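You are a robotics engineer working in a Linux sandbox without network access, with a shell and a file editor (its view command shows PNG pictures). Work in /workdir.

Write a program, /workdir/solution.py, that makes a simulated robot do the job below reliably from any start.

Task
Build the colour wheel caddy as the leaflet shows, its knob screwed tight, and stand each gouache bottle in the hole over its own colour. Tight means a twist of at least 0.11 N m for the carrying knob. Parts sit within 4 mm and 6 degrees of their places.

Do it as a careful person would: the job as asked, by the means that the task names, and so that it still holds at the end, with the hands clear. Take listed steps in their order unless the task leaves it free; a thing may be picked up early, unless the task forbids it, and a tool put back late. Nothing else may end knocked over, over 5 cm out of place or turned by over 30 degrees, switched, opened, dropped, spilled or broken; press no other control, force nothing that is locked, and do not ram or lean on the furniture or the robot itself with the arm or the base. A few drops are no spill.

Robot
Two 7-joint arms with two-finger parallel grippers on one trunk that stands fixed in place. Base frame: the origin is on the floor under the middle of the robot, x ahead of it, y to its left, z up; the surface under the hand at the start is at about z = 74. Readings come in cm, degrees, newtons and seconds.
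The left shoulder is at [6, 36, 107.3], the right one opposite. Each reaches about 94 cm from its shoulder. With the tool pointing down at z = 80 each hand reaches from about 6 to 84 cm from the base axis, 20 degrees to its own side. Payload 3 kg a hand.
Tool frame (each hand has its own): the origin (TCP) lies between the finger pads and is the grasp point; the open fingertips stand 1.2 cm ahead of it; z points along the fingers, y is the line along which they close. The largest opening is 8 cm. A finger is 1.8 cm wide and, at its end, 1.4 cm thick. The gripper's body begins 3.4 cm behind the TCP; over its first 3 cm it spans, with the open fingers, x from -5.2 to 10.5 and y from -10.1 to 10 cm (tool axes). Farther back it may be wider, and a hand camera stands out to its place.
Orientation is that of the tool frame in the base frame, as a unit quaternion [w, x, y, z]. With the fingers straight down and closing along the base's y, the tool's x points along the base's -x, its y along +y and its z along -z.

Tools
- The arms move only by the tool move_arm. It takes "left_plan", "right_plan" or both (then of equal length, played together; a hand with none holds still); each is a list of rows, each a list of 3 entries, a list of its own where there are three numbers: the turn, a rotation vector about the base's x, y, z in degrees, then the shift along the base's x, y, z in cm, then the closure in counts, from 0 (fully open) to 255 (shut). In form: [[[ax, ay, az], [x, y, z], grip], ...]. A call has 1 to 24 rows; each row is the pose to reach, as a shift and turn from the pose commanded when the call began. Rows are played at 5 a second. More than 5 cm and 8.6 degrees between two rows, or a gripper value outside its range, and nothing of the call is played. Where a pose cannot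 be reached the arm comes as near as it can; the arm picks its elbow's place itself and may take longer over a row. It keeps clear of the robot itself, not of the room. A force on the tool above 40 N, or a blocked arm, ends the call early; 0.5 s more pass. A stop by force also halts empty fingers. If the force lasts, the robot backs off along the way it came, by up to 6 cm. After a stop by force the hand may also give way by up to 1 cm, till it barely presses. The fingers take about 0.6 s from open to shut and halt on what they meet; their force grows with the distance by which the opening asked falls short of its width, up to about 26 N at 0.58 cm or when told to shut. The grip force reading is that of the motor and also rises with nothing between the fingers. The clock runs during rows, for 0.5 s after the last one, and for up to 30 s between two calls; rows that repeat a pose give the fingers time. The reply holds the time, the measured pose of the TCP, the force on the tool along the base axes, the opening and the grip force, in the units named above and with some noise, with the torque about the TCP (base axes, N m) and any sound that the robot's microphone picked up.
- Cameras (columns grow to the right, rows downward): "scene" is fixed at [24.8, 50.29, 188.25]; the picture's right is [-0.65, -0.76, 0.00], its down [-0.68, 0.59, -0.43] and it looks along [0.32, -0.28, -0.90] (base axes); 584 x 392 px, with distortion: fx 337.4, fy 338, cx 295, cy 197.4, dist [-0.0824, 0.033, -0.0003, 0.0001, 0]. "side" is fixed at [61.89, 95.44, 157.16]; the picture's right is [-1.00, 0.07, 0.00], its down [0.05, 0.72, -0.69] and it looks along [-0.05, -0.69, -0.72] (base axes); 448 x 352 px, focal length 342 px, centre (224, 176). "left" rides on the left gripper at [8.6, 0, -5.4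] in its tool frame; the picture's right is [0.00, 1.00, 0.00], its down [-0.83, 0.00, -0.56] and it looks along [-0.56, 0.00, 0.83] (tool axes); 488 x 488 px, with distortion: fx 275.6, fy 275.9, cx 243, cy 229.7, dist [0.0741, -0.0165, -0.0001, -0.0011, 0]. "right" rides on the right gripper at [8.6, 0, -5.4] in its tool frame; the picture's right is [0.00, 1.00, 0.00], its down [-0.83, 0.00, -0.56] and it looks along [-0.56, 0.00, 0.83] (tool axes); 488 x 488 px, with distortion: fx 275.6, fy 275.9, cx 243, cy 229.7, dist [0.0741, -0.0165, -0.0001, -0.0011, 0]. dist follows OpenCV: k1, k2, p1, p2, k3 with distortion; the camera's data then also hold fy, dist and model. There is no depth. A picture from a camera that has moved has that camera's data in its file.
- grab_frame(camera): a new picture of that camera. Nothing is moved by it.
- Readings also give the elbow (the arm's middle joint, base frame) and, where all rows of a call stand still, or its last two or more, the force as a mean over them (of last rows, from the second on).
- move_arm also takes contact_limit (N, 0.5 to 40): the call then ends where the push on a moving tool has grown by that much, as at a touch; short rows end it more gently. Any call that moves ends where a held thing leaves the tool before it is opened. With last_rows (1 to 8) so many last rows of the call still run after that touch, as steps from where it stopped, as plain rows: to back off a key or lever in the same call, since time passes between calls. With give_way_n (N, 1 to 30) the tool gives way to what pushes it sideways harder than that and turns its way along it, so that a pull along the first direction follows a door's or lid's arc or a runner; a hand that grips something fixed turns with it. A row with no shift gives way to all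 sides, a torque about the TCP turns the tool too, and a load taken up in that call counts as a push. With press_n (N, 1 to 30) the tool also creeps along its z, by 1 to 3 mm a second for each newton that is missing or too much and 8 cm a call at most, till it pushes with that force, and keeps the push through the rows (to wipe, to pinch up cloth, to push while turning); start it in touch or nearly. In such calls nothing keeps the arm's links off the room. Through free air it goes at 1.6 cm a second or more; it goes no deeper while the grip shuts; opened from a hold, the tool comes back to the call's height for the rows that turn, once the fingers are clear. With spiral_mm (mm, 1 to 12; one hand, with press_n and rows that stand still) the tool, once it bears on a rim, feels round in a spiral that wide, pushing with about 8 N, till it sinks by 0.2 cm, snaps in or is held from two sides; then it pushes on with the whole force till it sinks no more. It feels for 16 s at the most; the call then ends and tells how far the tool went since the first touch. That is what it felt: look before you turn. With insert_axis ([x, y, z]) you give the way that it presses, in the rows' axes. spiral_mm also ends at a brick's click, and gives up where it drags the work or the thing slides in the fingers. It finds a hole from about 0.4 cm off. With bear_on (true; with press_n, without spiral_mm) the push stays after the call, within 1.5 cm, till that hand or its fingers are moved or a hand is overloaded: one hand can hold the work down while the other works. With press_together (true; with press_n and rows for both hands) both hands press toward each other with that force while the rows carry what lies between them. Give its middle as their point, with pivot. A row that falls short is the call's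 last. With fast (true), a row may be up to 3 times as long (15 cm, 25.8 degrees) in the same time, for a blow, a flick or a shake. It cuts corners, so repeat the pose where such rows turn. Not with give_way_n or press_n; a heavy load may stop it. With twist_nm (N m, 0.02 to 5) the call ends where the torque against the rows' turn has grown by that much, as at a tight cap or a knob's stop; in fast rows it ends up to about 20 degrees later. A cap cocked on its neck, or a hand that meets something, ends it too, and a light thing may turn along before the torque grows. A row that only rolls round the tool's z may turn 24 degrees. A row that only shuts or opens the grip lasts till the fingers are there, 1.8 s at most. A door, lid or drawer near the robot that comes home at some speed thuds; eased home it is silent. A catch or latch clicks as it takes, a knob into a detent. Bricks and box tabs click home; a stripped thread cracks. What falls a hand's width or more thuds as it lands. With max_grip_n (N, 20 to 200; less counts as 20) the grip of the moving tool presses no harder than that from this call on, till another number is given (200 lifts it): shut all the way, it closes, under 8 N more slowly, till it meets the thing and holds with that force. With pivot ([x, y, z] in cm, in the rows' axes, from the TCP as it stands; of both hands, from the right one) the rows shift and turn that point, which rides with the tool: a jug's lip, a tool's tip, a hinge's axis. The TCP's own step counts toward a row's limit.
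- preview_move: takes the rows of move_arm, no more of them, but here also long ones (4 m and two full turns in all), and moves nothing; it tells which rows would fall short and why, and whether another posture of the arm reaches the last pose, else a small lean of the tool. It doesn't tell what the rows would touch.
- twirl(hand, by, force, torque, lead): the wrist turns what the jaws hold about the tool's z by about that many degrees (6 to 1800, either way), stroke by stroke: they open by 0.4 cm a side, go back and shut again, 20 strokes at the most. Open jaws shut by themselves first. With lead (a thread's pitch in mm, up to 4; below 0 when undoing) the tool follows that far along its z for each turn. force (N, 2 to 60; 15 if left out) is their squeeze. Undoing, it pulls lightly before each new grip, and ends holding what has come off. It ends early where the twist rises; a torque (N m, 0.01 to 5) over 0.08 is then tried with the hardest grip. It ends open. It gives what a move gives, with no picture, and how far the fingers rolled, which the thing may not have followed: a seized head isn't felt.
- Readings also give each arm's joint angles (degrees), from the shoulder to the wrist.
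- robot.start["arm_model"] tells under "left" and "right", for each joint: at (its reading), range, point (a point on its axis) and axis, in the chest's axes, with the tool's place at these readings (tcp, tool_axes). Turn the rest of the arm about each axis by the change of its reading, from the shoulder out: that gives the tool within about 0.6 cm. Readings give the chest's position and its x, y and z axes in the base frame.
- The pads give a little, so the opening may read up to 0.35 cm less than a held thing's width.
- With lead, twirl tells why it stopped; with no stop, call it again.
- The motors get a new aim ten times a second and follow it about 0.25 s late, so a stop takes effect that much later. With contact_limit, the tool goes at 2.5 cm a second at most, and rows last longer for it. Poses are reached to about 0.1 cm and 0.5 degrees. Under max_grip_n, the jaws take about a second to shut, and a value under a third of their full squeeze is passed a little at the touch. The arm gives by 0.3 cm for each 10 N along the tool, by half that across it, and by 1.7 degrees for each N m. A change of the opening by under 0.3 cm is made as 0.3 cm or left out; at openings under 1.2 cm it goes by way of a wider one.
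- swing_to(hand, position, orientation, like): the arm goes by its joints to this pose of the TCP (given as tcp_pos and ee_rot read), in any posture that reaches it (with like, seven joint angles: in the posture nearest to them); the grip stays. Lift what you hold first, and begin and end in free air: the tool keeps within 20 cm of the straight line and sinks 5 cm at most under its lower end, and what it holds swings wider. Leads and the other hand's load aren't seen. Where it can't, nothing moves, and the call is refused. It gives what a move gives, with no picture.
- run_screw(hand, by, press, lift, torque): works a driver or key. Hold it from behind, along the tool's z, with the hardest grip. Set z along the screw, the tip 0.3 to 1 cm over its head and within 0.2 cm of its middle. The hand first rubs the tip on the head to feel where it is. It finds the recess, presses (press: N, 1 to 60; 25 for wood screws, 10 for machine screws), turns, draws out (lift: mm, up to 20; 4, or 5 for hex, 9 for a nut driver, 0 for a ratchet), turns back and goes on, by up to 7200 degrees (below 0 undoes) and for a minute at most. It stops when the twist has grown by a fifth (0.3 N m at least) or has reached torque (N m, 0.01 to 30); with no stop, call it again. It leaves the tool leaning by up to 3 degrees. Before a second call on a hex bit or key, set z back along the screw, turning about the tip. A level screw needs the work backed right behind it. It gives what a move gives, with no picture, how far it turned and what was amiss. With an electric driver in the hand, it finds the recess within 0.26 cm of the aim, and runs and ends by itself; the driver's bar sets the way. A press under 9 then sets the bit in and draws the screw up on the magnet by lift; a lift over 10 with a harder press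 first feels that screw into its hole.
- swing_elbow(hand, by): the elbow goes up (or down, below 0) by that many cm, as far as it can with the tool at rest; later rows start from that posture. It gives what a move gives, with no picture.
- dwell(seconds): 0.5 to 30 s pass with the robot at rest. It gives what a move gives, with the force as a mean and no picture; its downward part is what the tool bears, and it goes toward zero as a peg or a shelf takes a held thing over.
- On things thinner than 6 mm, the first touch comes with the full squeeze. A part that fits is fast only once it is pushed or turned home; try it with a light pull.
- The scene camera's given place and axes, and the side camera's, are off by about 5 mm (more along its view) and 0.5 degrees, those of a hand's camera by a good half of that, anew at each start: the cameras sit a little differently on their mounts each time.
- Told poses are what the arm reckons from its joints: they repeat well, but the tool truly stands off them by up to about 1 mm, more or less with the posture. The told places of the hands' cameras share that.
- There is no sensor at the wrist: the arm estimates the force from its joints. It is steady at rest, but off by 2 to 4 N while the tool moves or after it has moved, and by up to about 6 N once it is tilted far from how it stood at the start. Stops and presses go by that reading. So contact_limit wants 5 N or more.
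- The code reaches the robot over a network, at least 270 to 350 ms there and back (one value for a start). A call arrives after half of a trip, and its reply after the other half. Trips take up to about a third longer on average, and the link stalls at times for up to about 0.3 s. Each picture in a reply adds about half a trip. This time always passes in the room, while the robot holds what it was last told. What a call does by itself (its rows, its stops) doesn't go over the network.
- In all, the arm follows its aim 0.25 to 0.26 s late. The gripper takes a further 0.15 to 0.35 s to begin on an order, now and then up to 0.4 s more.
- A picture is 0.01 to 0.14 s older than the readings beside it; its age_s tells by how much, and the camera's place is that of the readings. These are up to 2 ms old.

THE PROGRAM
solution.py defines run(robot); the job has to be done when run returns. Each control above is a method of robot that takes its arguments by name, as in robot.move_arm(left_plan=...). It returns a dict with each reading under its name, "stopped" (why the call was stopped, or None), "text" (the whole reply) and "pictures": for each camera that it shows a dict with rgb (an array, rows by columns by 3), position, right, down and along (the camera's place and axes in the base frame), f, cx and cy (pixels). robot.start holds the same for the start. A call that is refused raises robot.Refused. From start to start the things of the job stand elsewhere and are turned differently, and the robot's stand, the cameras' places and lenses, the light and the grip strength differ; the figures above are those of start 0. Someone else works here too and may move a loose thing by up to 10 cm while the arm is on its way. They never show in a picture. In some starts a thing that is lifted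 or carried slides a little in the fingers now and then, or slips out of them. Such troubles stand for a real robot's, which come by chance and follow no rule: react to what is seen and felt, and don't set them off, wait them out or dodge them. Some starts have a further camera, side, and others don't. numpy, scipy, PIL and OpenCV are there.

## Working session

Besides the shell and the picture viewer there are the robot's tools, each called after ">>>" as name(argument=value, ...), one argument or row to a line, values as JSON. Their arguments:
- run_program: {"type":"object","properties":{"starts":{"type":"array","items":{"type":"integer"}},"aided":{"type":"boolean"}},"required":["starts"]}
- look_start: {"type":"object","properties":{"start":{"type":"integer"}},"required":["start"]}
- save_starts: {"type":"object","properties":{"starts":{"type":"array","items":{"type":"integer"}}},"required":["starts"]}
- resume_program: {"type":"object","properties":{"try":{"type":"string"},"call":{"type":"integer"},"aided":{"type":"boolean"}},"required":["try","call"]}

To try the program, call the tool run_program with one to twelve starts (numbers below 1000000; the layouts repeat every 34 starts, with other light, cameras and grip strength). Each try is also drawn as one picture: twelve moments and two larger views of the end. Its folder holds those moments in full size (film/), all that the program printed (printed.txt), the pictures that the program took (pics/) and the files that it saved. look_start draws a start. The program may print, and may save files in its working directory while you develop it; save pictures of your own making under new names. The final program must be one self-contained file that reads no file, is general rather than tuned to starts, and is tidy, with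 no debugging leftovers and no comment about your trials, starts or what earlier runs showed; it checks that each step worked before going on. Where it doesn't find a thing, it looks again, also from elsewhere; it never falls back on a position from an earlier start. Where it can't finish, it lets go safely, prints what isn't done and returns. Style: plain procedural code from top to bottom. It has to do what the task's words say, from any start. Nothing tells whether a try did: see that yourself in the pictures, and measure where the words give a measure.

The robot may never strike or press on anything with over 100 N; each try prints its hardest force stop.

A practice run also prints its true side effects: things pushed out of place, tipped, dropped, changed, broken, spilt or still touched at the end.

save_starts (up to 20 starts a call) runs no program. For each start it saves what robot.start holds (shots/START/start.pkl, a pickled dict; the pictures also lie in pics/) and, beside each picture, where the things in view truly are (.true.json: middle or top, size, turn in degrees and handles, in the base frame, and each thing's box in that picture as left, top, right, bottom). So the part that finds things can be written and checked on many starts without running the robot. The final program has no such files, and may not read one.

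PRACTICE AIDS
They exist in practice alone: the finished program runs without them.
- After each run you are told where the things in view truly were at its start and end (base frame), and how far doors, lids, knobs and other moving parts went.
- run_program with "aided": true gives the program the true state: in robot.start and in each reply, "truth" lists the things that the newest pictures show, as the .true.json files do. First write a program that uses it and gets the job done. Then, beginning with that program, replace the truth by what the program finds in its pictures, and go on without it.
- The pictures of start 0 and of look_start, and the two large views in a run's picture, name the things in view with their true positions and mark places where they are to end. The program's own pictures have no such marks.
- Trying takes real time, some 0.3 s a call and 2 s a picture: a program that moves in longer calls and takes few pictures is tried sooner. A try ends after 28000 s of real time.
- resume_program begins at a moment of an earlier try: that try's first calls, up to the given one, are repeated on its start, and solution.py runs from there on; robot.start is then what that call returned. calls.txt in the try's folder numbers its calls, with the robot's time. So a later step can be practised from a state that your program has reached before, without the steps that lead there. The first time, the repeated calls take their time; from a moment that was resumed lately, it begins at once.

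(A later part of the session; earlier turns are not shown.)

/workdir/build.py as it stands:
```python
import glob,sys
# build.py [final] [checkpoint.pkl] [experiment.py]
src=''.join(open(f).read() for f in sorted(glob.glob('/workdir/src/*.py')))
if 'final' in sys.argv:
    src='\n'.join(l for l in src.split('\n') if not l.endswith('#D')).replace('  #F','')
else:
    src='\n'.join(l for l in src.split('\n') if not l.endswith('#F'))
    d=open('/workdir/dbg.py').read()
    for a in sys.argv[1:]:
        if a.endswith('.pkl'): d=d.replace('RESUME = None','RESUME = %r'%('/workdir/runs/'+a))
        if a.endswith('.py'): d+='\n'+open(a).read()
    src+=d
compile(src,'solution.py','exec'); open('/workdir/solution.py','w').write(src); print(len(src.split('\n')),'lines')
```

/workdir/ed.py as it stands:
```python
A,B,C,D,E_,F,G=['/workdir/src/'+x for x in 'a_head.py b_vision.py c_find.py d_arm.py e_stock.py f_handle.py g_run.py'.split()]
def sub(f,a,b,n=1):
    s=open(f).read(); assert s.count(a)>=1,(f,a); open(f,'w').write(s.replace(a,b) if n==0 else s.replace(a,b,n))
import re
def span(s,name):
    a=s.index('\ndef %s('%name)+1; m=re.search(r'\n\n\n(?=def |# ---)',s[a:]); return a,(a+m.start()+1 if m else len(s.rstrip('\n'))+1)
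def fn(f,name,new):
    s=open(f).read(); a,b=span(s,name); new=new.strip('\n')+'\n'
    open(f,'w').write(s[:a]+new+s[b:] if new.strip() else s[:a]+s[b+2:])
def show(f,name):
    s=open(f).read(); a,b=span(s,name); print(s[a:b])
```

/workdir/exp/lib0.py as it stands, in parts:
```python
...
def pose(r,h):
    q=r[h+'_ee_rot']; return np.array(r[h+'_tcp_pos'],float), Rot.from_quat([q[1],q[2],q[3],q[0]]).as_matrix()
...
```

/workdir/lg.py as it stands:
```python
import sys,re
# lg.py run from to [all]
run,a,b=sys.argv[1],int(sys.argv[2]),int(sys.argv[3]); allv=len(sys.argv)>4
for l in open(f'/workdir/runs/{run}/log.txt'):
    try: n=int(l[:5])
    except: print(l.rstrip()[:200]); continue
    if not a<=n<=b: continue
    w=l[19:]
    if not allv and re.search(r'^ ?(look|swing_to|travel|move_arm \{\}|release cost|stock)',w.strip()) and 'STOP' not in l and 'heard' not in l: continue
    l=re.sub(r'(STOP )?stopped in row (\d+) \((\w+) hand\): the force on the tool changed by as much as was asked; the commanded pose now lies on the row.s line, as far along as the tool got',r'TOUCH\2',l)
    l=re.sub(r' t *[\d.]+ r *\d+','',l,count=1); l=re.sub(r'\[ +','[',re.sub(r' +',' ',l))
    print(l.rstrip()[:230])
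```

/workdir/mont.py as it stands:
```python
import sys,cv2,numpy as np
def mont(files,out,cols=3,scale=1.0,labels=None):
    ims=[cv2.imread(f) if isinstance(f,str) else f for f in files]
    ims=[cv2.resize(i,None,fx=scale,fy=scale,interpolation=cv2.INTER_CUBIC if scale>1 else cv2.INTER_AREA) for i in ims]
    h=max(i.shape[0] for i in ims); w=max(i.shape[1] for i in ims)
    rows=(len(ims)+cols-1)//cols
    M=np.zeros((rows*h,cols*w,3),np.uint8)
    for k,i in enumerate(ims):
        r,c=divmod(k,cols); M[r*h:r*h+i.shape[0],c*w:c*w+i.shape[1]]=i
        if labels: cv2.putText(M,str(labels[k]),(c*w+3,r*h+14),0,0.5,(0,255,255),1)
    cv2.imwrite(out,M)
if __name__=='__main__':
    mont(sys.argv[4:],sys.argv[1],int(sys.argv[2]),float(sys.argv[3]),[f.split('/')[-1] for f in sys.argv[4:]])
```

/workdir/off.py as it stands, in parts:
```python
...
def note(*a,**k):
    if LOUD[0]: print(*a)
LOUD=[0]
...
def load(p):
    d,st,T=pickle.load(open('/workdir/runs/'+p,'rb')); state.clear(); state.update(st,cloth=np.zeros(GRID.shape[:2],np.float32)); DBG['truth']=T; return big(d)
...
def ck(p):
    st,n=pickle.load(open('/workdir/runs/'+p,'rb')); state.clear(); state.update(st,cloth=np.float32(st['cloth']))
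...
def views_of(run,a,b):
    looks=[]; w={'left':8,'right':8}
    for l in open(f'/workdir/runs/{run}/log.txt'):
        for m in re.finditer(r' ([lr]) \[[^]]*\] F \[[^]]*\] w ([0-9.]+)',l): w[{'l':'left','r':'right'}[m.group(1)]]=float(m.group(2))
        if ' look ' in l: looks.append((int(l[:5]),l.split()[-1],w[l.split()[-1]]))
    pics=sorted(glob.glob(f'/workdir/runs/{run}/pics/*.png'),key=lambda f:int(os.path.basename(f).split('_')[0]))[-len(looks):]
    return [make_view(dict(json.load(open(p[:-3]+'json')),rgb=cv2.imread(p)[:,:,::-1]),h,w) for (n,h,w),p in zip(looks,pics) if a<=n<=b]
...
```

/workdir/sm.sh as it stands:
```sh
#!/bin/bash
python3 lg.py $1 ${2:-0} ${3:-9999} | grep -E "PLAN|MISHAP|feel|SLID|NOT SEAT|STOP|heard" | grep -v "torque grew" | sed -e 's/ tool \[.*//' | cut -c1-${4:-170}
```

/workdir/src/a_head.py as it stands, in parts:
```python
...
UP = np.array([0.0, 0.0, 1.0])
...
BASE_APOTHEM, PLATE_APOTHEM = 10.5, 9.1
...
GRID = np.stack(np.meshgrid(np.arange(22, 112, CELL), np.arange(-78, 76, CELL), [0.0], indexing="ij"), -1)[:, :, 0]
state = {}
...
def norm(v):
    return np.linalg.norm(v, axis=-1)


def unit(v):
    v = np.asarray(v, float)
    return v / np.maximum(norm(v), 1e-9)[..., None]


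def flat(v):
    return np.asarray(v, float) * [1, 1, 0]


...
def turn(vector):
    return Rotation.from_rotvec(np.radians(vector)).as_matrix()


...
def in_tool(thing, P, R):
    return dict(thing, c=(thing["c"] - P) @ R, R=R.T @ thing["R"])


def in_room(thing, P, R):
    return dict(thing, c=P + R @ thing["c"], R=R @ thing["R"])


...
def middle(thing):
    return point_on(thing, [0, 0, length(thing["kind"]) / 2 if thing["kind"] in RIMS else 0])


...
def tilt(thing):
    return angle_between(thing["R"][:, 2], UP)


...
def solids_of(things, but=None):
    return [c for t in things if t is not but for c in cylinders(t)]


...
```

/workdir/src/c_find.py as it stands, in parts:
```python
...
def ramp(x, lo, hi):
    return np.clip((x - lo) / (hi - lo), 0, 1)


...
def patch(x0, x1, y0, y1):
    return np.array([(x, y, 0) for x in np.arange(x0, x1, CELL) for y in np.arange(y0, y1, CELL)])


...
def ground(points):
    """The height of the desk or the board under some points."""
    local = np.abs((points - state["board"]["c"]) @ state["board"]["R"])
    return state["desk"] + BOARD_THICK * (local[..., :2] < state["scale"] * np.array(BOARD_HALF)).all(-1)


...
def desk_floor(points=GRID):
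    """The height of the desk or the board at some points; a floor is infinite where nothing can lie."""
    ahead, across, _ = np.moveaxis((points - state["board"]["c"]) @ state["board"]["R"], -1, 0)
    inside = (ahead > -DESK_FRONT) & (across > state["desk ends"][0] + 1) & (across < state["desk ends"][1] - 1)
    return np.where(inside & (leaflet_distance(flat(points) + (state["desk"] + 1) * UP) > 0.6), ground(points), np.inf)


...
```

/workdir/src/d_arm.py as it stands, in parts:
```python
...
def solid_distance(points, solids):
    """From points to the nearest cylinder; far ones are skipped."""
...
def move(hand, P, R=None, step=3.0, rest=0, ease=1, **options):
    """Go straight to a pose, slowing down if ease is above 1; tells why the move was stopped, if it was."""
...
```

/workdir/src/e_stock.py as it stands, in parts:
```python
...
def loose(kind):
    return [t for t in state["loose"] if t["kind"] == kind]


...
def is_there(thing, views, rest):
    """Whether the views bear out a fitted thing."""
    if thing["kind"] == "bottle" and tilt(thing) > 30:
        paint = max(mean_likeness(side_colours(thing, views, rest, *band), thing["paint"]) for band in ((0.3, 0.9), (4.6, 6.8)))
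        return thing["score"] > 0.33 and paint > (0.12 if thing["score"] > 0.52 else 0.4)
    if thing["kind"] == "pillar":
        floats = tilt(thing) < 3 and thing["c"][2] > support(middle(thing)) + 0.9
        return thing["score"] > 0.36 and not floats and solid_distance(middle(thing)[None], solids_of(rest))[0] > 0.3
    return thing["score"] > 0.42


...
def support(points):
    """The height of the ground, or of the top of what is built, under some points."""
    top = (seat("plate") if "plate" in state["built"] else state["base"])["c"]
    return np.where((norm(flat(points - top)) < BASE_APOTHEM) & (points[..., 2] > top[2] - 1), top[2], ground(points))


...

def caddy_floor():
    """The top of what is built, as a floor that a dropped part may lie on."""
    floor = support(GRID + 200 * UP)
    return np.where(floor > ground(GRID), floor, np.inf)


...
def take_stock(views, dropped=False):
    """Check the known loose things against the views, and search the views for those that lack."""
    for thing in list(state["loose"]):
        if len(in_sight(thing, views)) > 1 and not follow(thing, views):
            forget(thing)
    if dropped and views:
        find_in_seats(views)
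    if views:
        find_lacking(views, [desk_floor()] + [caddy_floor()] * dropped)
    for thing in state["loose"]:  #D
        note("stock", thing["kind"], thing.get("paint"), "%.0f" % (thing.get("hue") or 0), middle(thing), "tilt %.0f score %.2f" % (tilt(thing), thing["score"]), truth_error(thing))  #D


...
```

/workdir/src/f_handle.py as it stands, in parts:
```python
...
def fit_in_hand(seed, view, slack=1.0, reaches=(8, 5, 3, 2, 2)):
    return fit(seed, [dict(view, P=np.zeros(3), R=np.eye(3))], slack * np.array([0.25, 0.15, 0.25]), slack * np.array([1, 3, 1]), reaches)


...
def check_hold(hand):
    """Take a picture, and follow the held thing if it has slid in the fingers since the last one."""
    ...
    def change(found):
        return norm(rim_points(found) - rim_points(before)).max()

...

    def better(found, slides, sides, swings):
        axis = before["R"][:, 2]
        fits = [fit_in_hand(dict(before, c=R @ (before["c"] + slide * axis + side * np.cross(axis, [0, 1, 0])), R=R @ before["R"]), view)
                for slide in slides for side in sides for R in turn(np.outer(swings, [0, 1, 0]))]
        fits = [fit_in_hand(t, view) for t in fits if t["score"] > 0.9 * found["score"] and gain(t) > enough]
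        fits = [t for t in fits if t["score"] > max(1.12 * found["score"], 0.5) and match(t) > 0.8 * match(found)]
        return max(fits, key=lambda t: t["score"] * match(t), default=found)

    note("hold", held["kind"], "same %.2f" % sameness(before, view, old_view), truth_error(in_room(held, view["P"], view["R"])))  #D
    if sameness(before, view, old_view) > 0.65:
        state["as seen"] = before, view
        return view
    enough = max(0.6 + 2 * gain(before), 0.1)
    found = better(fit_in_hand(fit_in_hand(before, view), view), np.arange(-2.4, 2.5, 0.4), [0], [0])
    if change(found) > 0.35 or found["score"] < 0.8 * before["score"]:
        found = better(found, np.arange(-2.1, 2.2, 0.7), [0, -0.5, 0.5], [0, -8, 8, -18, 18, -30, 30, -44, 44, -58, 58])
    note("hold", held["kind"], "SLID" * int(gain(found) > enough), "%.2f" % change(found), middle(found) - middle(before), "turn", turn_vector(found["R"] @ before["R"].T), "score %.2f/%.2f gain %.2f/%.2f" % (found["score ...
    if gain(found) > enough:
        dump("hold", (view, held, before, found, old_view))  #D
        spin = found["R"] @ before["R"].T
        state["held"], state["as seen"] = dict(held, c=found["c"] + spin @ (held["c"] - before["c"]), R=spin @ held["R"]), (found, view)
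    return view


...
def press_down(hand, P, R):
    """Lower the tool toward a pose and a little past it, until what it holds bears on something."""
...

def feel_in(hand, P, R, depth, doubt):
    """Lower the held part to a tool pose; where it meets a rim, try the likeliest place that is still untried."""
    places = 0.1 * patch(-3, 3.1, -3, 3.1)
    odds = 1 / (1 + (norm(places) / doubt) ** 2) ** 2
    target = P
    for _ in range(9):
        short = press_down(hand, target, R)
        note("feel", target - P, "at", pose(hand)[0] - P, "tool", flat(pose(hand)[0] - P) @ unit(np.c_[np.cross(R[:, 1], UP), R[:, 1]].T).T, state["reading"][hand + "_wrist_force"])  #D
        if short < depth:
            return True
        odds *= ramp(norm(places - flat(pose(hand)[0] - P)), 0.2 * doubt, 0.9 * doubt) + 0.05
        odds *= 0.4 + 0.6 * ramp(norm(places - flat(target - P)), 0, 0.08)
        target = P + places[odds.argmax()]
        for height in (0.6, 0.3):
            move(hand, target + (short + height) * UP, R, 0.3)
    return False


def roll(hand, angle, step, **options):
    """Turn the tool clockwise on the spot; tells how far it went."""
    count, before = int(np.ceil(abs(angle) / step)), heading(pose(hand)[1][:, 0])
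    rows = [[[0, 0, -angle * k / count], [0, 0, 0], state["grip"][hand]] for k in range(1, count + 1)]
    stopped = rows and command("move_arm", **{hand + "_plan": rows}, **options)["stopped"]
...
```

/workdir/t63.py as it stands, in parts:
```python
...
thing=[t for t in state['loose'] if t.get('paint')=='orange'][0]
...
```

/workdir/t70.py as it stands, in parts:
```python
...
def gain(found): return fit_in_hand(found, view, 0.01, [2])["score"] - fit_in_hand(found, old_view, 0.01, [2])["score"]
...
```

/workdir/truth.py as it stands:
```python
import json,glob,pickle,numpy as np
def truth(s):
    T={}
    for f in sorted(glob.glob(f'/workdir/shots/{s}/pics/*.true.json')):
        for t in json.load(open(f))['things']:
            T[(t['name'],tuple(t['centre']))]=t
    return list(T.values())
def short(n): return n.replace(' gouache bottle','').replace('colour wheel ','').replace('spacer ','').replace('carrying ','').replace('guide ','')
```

View /workdir/v/m.png

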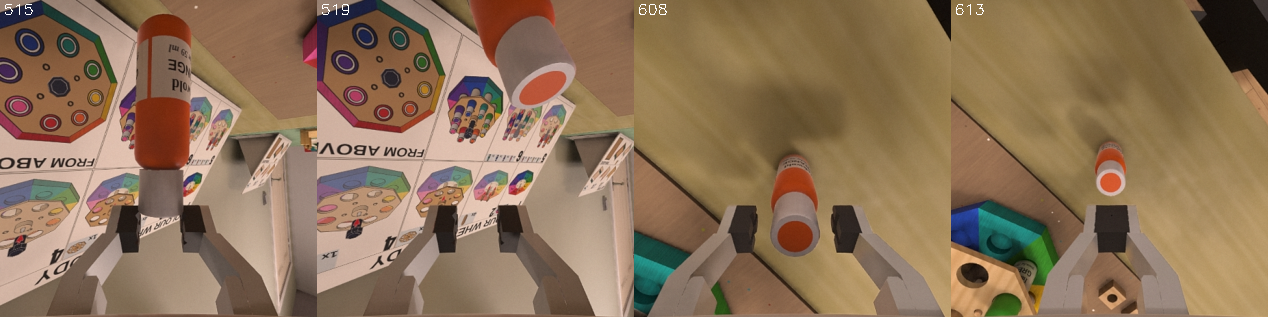

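```bash
cd /workdir && cp -r src src_bak12 && cat > e7.py <<'E'
from ed import *
sub(F,'''    def better(found, slides, sides, swings):
        axis = before["R"][:, 2]
        fits = [fit_in_hand(dict(before, c=R @ (before["c"] + slide * axis + side * np.cross(axis, [0, 1, 0])), R=R @ before["R"]), view)
                for slide in slides for side in sides for R in turn(np.outer(swings, [0, 1, 0]))]
''','''    def better(found, slides, sides, swings, pivot=(0, 1, 0)):
        axis = before["R"][:, 2]
        fits = [fit_in_hand(dict(before, c=R @ (before["c"] + slide * axis + side * np.cross(axis, [0, 1, 0])), R=R @ before["R"]), view)
                for slide in slides for side in sides for R in turn(np.outer(swings, pivot))]
''')
sub(F,'''    if change(found) > 0.35 or found["score"] < 0.8 * before["score"]:
''','''    if held["kind"] == "plate" and found["score"] < 0.8 * before["score"]:
        found = better(found, np.arange(-1.2, 0.4, 0.3), [0], np.arange(-30, 31, 3), before["R"][:, 2])
    if change(found) > 0.35 or found["score"] < (0.92 if gain(found) > enough else 0.8) * before["score"]:
''')
fn(F,'feel_in','''
def feel_in(hand, P, R, depth, doubt):
    """Lower the held part to a tool pose; where it meets a rim and has not slid, try the likeliest place that is still untried."""
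    places = 0.1 * patch(-3, 3.1, -3, 3.1)
    odds = 1 / (1 + (norm(places) / doubt) ** 2) ** 2
    target, held = P, state["held"]
    for _ in range(9):
        short = press_down(hand, target, R)
        note("feel", target - P, "at", pose(hand)[0] - P, "tool", flat(pose(hand)[0] - P) @ unit(np.c_[np.cross(R[:, 1], UP), R[:, 1]].T).T, state["reading"][hand + "_wrist_force"])  #D
        if short < depth:
            return True
        check_hold(hand)
        if norm(state["held"]["c"] - held["c"]) > 0.25:
            part = in_room(state["held"], *pose(hand))
            return part["c"][2] - in_room(held, P, R)["c"][2] < depth and tilt(part) < 2
        odds *= ramp(norm(places - flat(pose(hand)[0] - P)), 0.2 * doubt, 0.9 * doubt) + 0.05
        odds *= 0.4 + 0.6 * ramp(norm(places - flat(target - P)), 0, 0.08)
        target = P + places[odds.argmax()]
        for height in (0.6, 0.3):
            move(hand, target + (short + height) * UP, R, 0.3)
    return False
''')
sub(E_,'''solid_distance(middle(thing)[None], solids_of(rest))[0] > 0.3
''','''solid_distance(middle(thing)[None], solids_of(rest))[0] > 0.3 * (thing["score"] < 0.6)
''')
fn(E_,'caddy_floor','''
def raised_floors():
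    """The top of what is built and that of the loose plate, as floors that a dropped part may lie on."""
    floor = support(GRID + 200 * UP)
    plates = [t["c"] for t in loose("plate") if tilt(t) < 3]
    return [np.where(floor > ground(GRID), floor, np.inf)] + [np.where(norm(flat(GRID - c)) < PLATE_APOTHEM, c[2], np.inf) for c in plates]
''')
sub(E_,'[desk_floor()] + [caddy_floor()] * dropped','[desk_floor()] + raised_floors() * dropped')
E
python3 e7.py && grep -n "caddy_floor" src/* ; cat > t71.py <<'E'
from off import *
import off
LOUD[0]=1
ck('053_start228/c_0209.pkl')
V=views_of('053_start228',218,227)
pl=loose('plate')[0]
before=fit_in_hand(fit_in_hand(in_tool(pl,V[0]['P'],V[0]['R']),V[0]),V[0])
off.truth_error=lambda t:''
state['held']=before; state['as seen']=before,V[1]; off.look=lambda h:V[2]
t=time.time(); check_hold('left'); print(time.time()-t)
view,held,before,found,old=load('053_start236/d_hold_0139.pkl')
state['held']=held; state['as seen']=before,old; off.look=lambda h:view
t=time.time(); check_hold('right'); print(time.time()-t)
ck('053_start236/c_0422.pkl')
V=views_of('053_start236',423,452)
take_stock(V,True)
E
python3 t71.py | grep -v "bottle" | cut -c1-250
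```

```text
hold plate same -0.10 
hold plate SLID 1.23 [-0.    0.    0.44] turn [-0.11 -0.07  6.88] score 0.88/0.89 gain 0.80/-0.71 
3.5751843452453613
hold pillar same -0.17 
hold pillar SLID 1.05 [0.16 0.   0.77] turn [-0.13  8.62  0.09] score 0.83/0.72 gain 0.53/-0.32 
1.4531042575836182
follow plate None [73.33 26.25 75.11] moved [-0.01  0.02 -0.03] tilt 0.0 score 0.91 
follow knob None [ 63.55 -31.92  76.06] moved [ 0.47 -0.13  0.04] tilt 79.7 score 0.79 
seated? pillar 1 [ 0.67 -0.66 -0.18] tilt 21.8 score 0.32 452 
seated? pillar 2 [ 1.01 -0.1  -0.16] tilt 22.1 score 0.32 450 
seated? pillar 3 [-1.08 -0.02 -0.21] tilt 20.7 score 0.36 405 
pillar scores [(array([74., 10.]), 91, np.float64(0.73)), (array([57., 14.]), 91, np.float64(0.65)), (array([67., 22.]), 104, np.float64(0.6)), (array([69.,  8.]), 93, np.float64(0.56)), (array([54., 33.]), 0, np.float64(0.4)), (array([53., 27.]), 0,
stock plate None 0 [73.33 26.25 75.11] tilt 0 score 0.91 
stock knob None 0 [ 63.55 -31.92  76.06] tilt 80 score 0.79 
stock pillar None 0 [73.98  9.79 75.29] tilt 91 score 0.73 
stock pillar None 0 [56.57 14.48 75.2 ] tilt 91 score 0.65 
stock pillar None 0 [66.91 22.35 76.01] tilt 104 score 0.60 
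```

```bash
cd /workdir && python3 build.py 053_start236/c_0422.pkl && grep -n "^42[0-4]\b\|^ *42[0-4] " runs/053_start236/calls.txt | cut -c1-120 | head
```

```text
2320 lines
420:420 764.4 s grab_frame
421:421 768.4 s swing_to
422:422 768.7 s grab_frame
423:423 777.4 s swing_to
424:424 779.8 s swing_to
```

>>> resume_program(
  try="053_start236",
  call=422,
  aided=true,
)

```text
start 236: the program ran to its end; ended at 2400 s after 830 calls; force stops 0; side effects: none; picture: runs/054_start236/film.png
truly, at the start (base frame, cm): colour wheel base middle [67.5, 1.2, 79.1], turned -85.0 degrees; spacer pillar middle [55.7, 40.4, 76.6], turned 49.0 degrees; spacer pillar middle [58.4, 34.2, 77.2], turned -5.0 degrees; spacer pillar middle [58.2, 20.1, 77.2], turned 39.0 degrees; spacer pillar middle [48.0, 7.1, 76.6], turned 135.0 degrees; guide plate middle [73.3, 26.2, 75.5], turned -94.0 degrees; red gouache bottle middle [73.1, -26.6, 79.3], turned -26.0 degrees; orange gouache bottle middle [78.2, -11.9, 79.3], turned -44.0 degrees; yellow gouache bottle middle [69.7, -33.3, 79.3], turned -174.0 degrees; green gouache bottle middle [79.2, -28.7, 79.3], turned 6.0 degrees; teal gouache bottle middle [87.0, -28.9, 79.3], turned 29.0 degrees; blue gouache bottle middle [83.3, -5.2, 79.3], turned -14.0 degrees; purple gouache bottle middle [88.0, -23.1, 79.3], turned -19.0 degrees; pink gouache bottle middle [71.7, -45.1, 75.4], turned 5.0 degrees; carrying knob middle [63.1, -31.8, 76.0], turned 72.0 degrees; caddy project board middle [69.4, 1.4, 74.8], turned -85.0 degrees
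truly, at the end (base frame, cm): colour wheel base middle [67.5, 1.0, 79.1], turned -84.0 degrees; spacer pillar middle [64.9, 3.1, 78.5], turned 35.0 degrees; spacer pillar middle [69.6, 3.6, 78.5], turned -139.0 degrees; spacer pillar middle [65.4, -1.6, 78.5], turned 51.0 degrees; spacer pillar middle [70.0, -1.1, 78.5], turned 70.0 degrees; guide plate middle [67.5, 1.0, 81.5], turned -83.0 degrees; red gouache bottle middle [74.1, 1.8, 80.6], turned -51.0 degrees; orange gouache bottle middle [71.6, 6.2, 80.6], turned -52.0 degrees; yellow gouache bottle middle [66.7, 7.6, 80.6], turned -121.0 degrees; green gouache bottle middle [62.3, 5.1, 80.6], turned -19.0 degrees; teal gouache bottle middle [60.9, 0.2, 80.6], turned 64.0 degrees; blue gouache bottle middle [63.4, -4.1, 80.6], turned -13.0 degrees; purple gouache bottle middle [68.2, -5.6, 80.6], turned 47.0 degrees; pink gouache bottle middle [72.7, -3.1, 80.6], turned 157.0 degrees; carrying knob middle [67.5, 1.0, 85.7], turned 57.0 degrees
built 14 calls 1252 real 2383
```

```bash
cd /workdir && ./sm.sh 054_start236 0 9999 150 | head -30; python3 build.py
```

```text
 471 PLAN pillar None [66.85 22.35 75.81] tilt 108 left ((4.6, 55, (0.8902614943267954), 2.0), (180)) cost 6.0 None [44. 0. 73.83] 0.0
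 487 hold pillar SLID 0.15 [0.04 0. 0.01] turn [0.01 -2.5 0.01] score 0.84/0.96 gain 0.72/-0.71 TRUE[spacer e[0.09 -0.09 0.04] tilt 0.2/177]
 496 PLAN pillar None [44. 0. 76.55] tilt 0 left ((4.5, 30, 0, 1.8), (315)) cost 1.3 pillar 2 [64.91 3.21 75.79] 0.0
 521 feel [0. 0. 0.] at [-0. -0.02 -0.06]
 527 PLAN pillar None [56.57 14.46 75.16] tilt 90 left ((4.6, -48, (0.8941724510173009), 2.0), (0)) cost 19.9 None [41.27 0. 74.56] 90.0
 561 PLAN pillar None [43.9 0.08 74.56] tilt 90 left ((4.6, 75, (0.7654955267632052), 2.0), (180)) cost 13.0 None [44. 6. 73.83] 0.0
 586 PLAN pillar None [43.98 5.83 76.5 ] tilt 0 left ((4.5, 30, 0, 1.8), (315)) cost 1.3 pillar 3 [65.24 -1.46 75.86] 0.0
 611 feel [0. 0. 0.] at [0.02 0.01 -0.1 ]
 636 PLAN pillar None [74.11 9.79 75.16] tilt 90 left ((4.6, 69, (0.820156508986491), 2.0), (180)) cost 10.2 None [40. 0. 73.83] 0.0
 661 PLAN pillar None [40.11 -0.1 76.52] tilt 0 left ((4.5, 30, 0, 1.8), (330)) cost 1.5 pillar 1 [66.52 0.61 75.81] 0.0
 676 move_arm {} l [40.18, -0.08, 91.58] F [-1.1, 2.3, 0.8] w 0.0 STOP stopped in row 2 (left hand): the held thing left the tool; the commanded pose 
 676 MISHAP the pillar has slipped out of the fingers at call 676
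 691 PLAN pillar None [40.16 -0.24 76.63] tilt 0 left ((4.5, 30, 0, 1.8), (330)) cost 1.5 pillar 1 [66.53 0.6 75.82] 0.0
 714 feel [0. 0. 0.] at [-0.03 0.03 -0.09]
 727 PLAN plate None [73.31 26.23 75.12] tilt 0 left ((1.25, 0, 0, 1.6), (180)) cost 0.8 plate [64.35 -1.89 81.09] 0.0
 737 move_arm {} l [73.29, 26.19, 78.24] F [1.0, 0.2, -0.8] w 2.03 STOP stopped in row 2 (left hand): the held thing left the tool; the commanded pose
 737 MISHAP the left hand was stopped in row 2 (left hand): the held thing left the tool; the commanded pose is now the measured one at call 737
 738 MISHAP the plate has slipped out of the fingers at call 738
 753 PLAN plate None [73.36 26.25 75.07] tilt 0 left ((1.25, 0, 0, 1.6), (180)) cost 0.9 plate [64.37 -1.9 81.07] 0.0
 776 feel [0. 0. 0.] at [0.05 0.02 -0.05]
 789 PLAN knob None [63.59 -31.89 76.02] tilt 80 right ((5.1, -40, 0.48, 2.0), (0)) cost 9.0 None [42. -10. 73.83] 0.0
 814 PLAN knob None [42.09 -9.93 76.99] tilt 0 right ((5.2, 0, 0, 1.8), (75)) cost 0.0 knob [64.39 -1.88 82.69] 0.0
 837 feel [0. 0. 0.] at [-0.05 -0.01 0.52]
 905 PLAN bottle red [73.1 -26.62 79.3 ] tilt 0 right ((9.0, 10, 0, 1.8), (75)) cost 1.4 red [71.04 -1.37 75.74] 0.0
 930 feel [0. 0. 0.] at [-0.01 -0.01 -0.12]
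 936 PLAN bottle yellow [69.78 -33.23 79.45] tilt 0 right ((9.0, 20, 0, 1.8), (0)) cost 1.2 yellow [63.71 4.67 75.75] 0.0
 959 feel [0. 0. 0.] at [0.02 0.06 5.21]
 966 feel [0. -0.04 0. ] at [-0.03 -0.04 -0.09]
 972 PLAN bottle green [79.32 -28.7 79.31] tilt 0 right ((9.0, -10, 0, 1.8), (30)) cost 1.5 green [59.31 2.19 75.72] 0.0
 997 feel [0. 0. 0.] at [0.02 0.02 -0.06]
2320 lines
```

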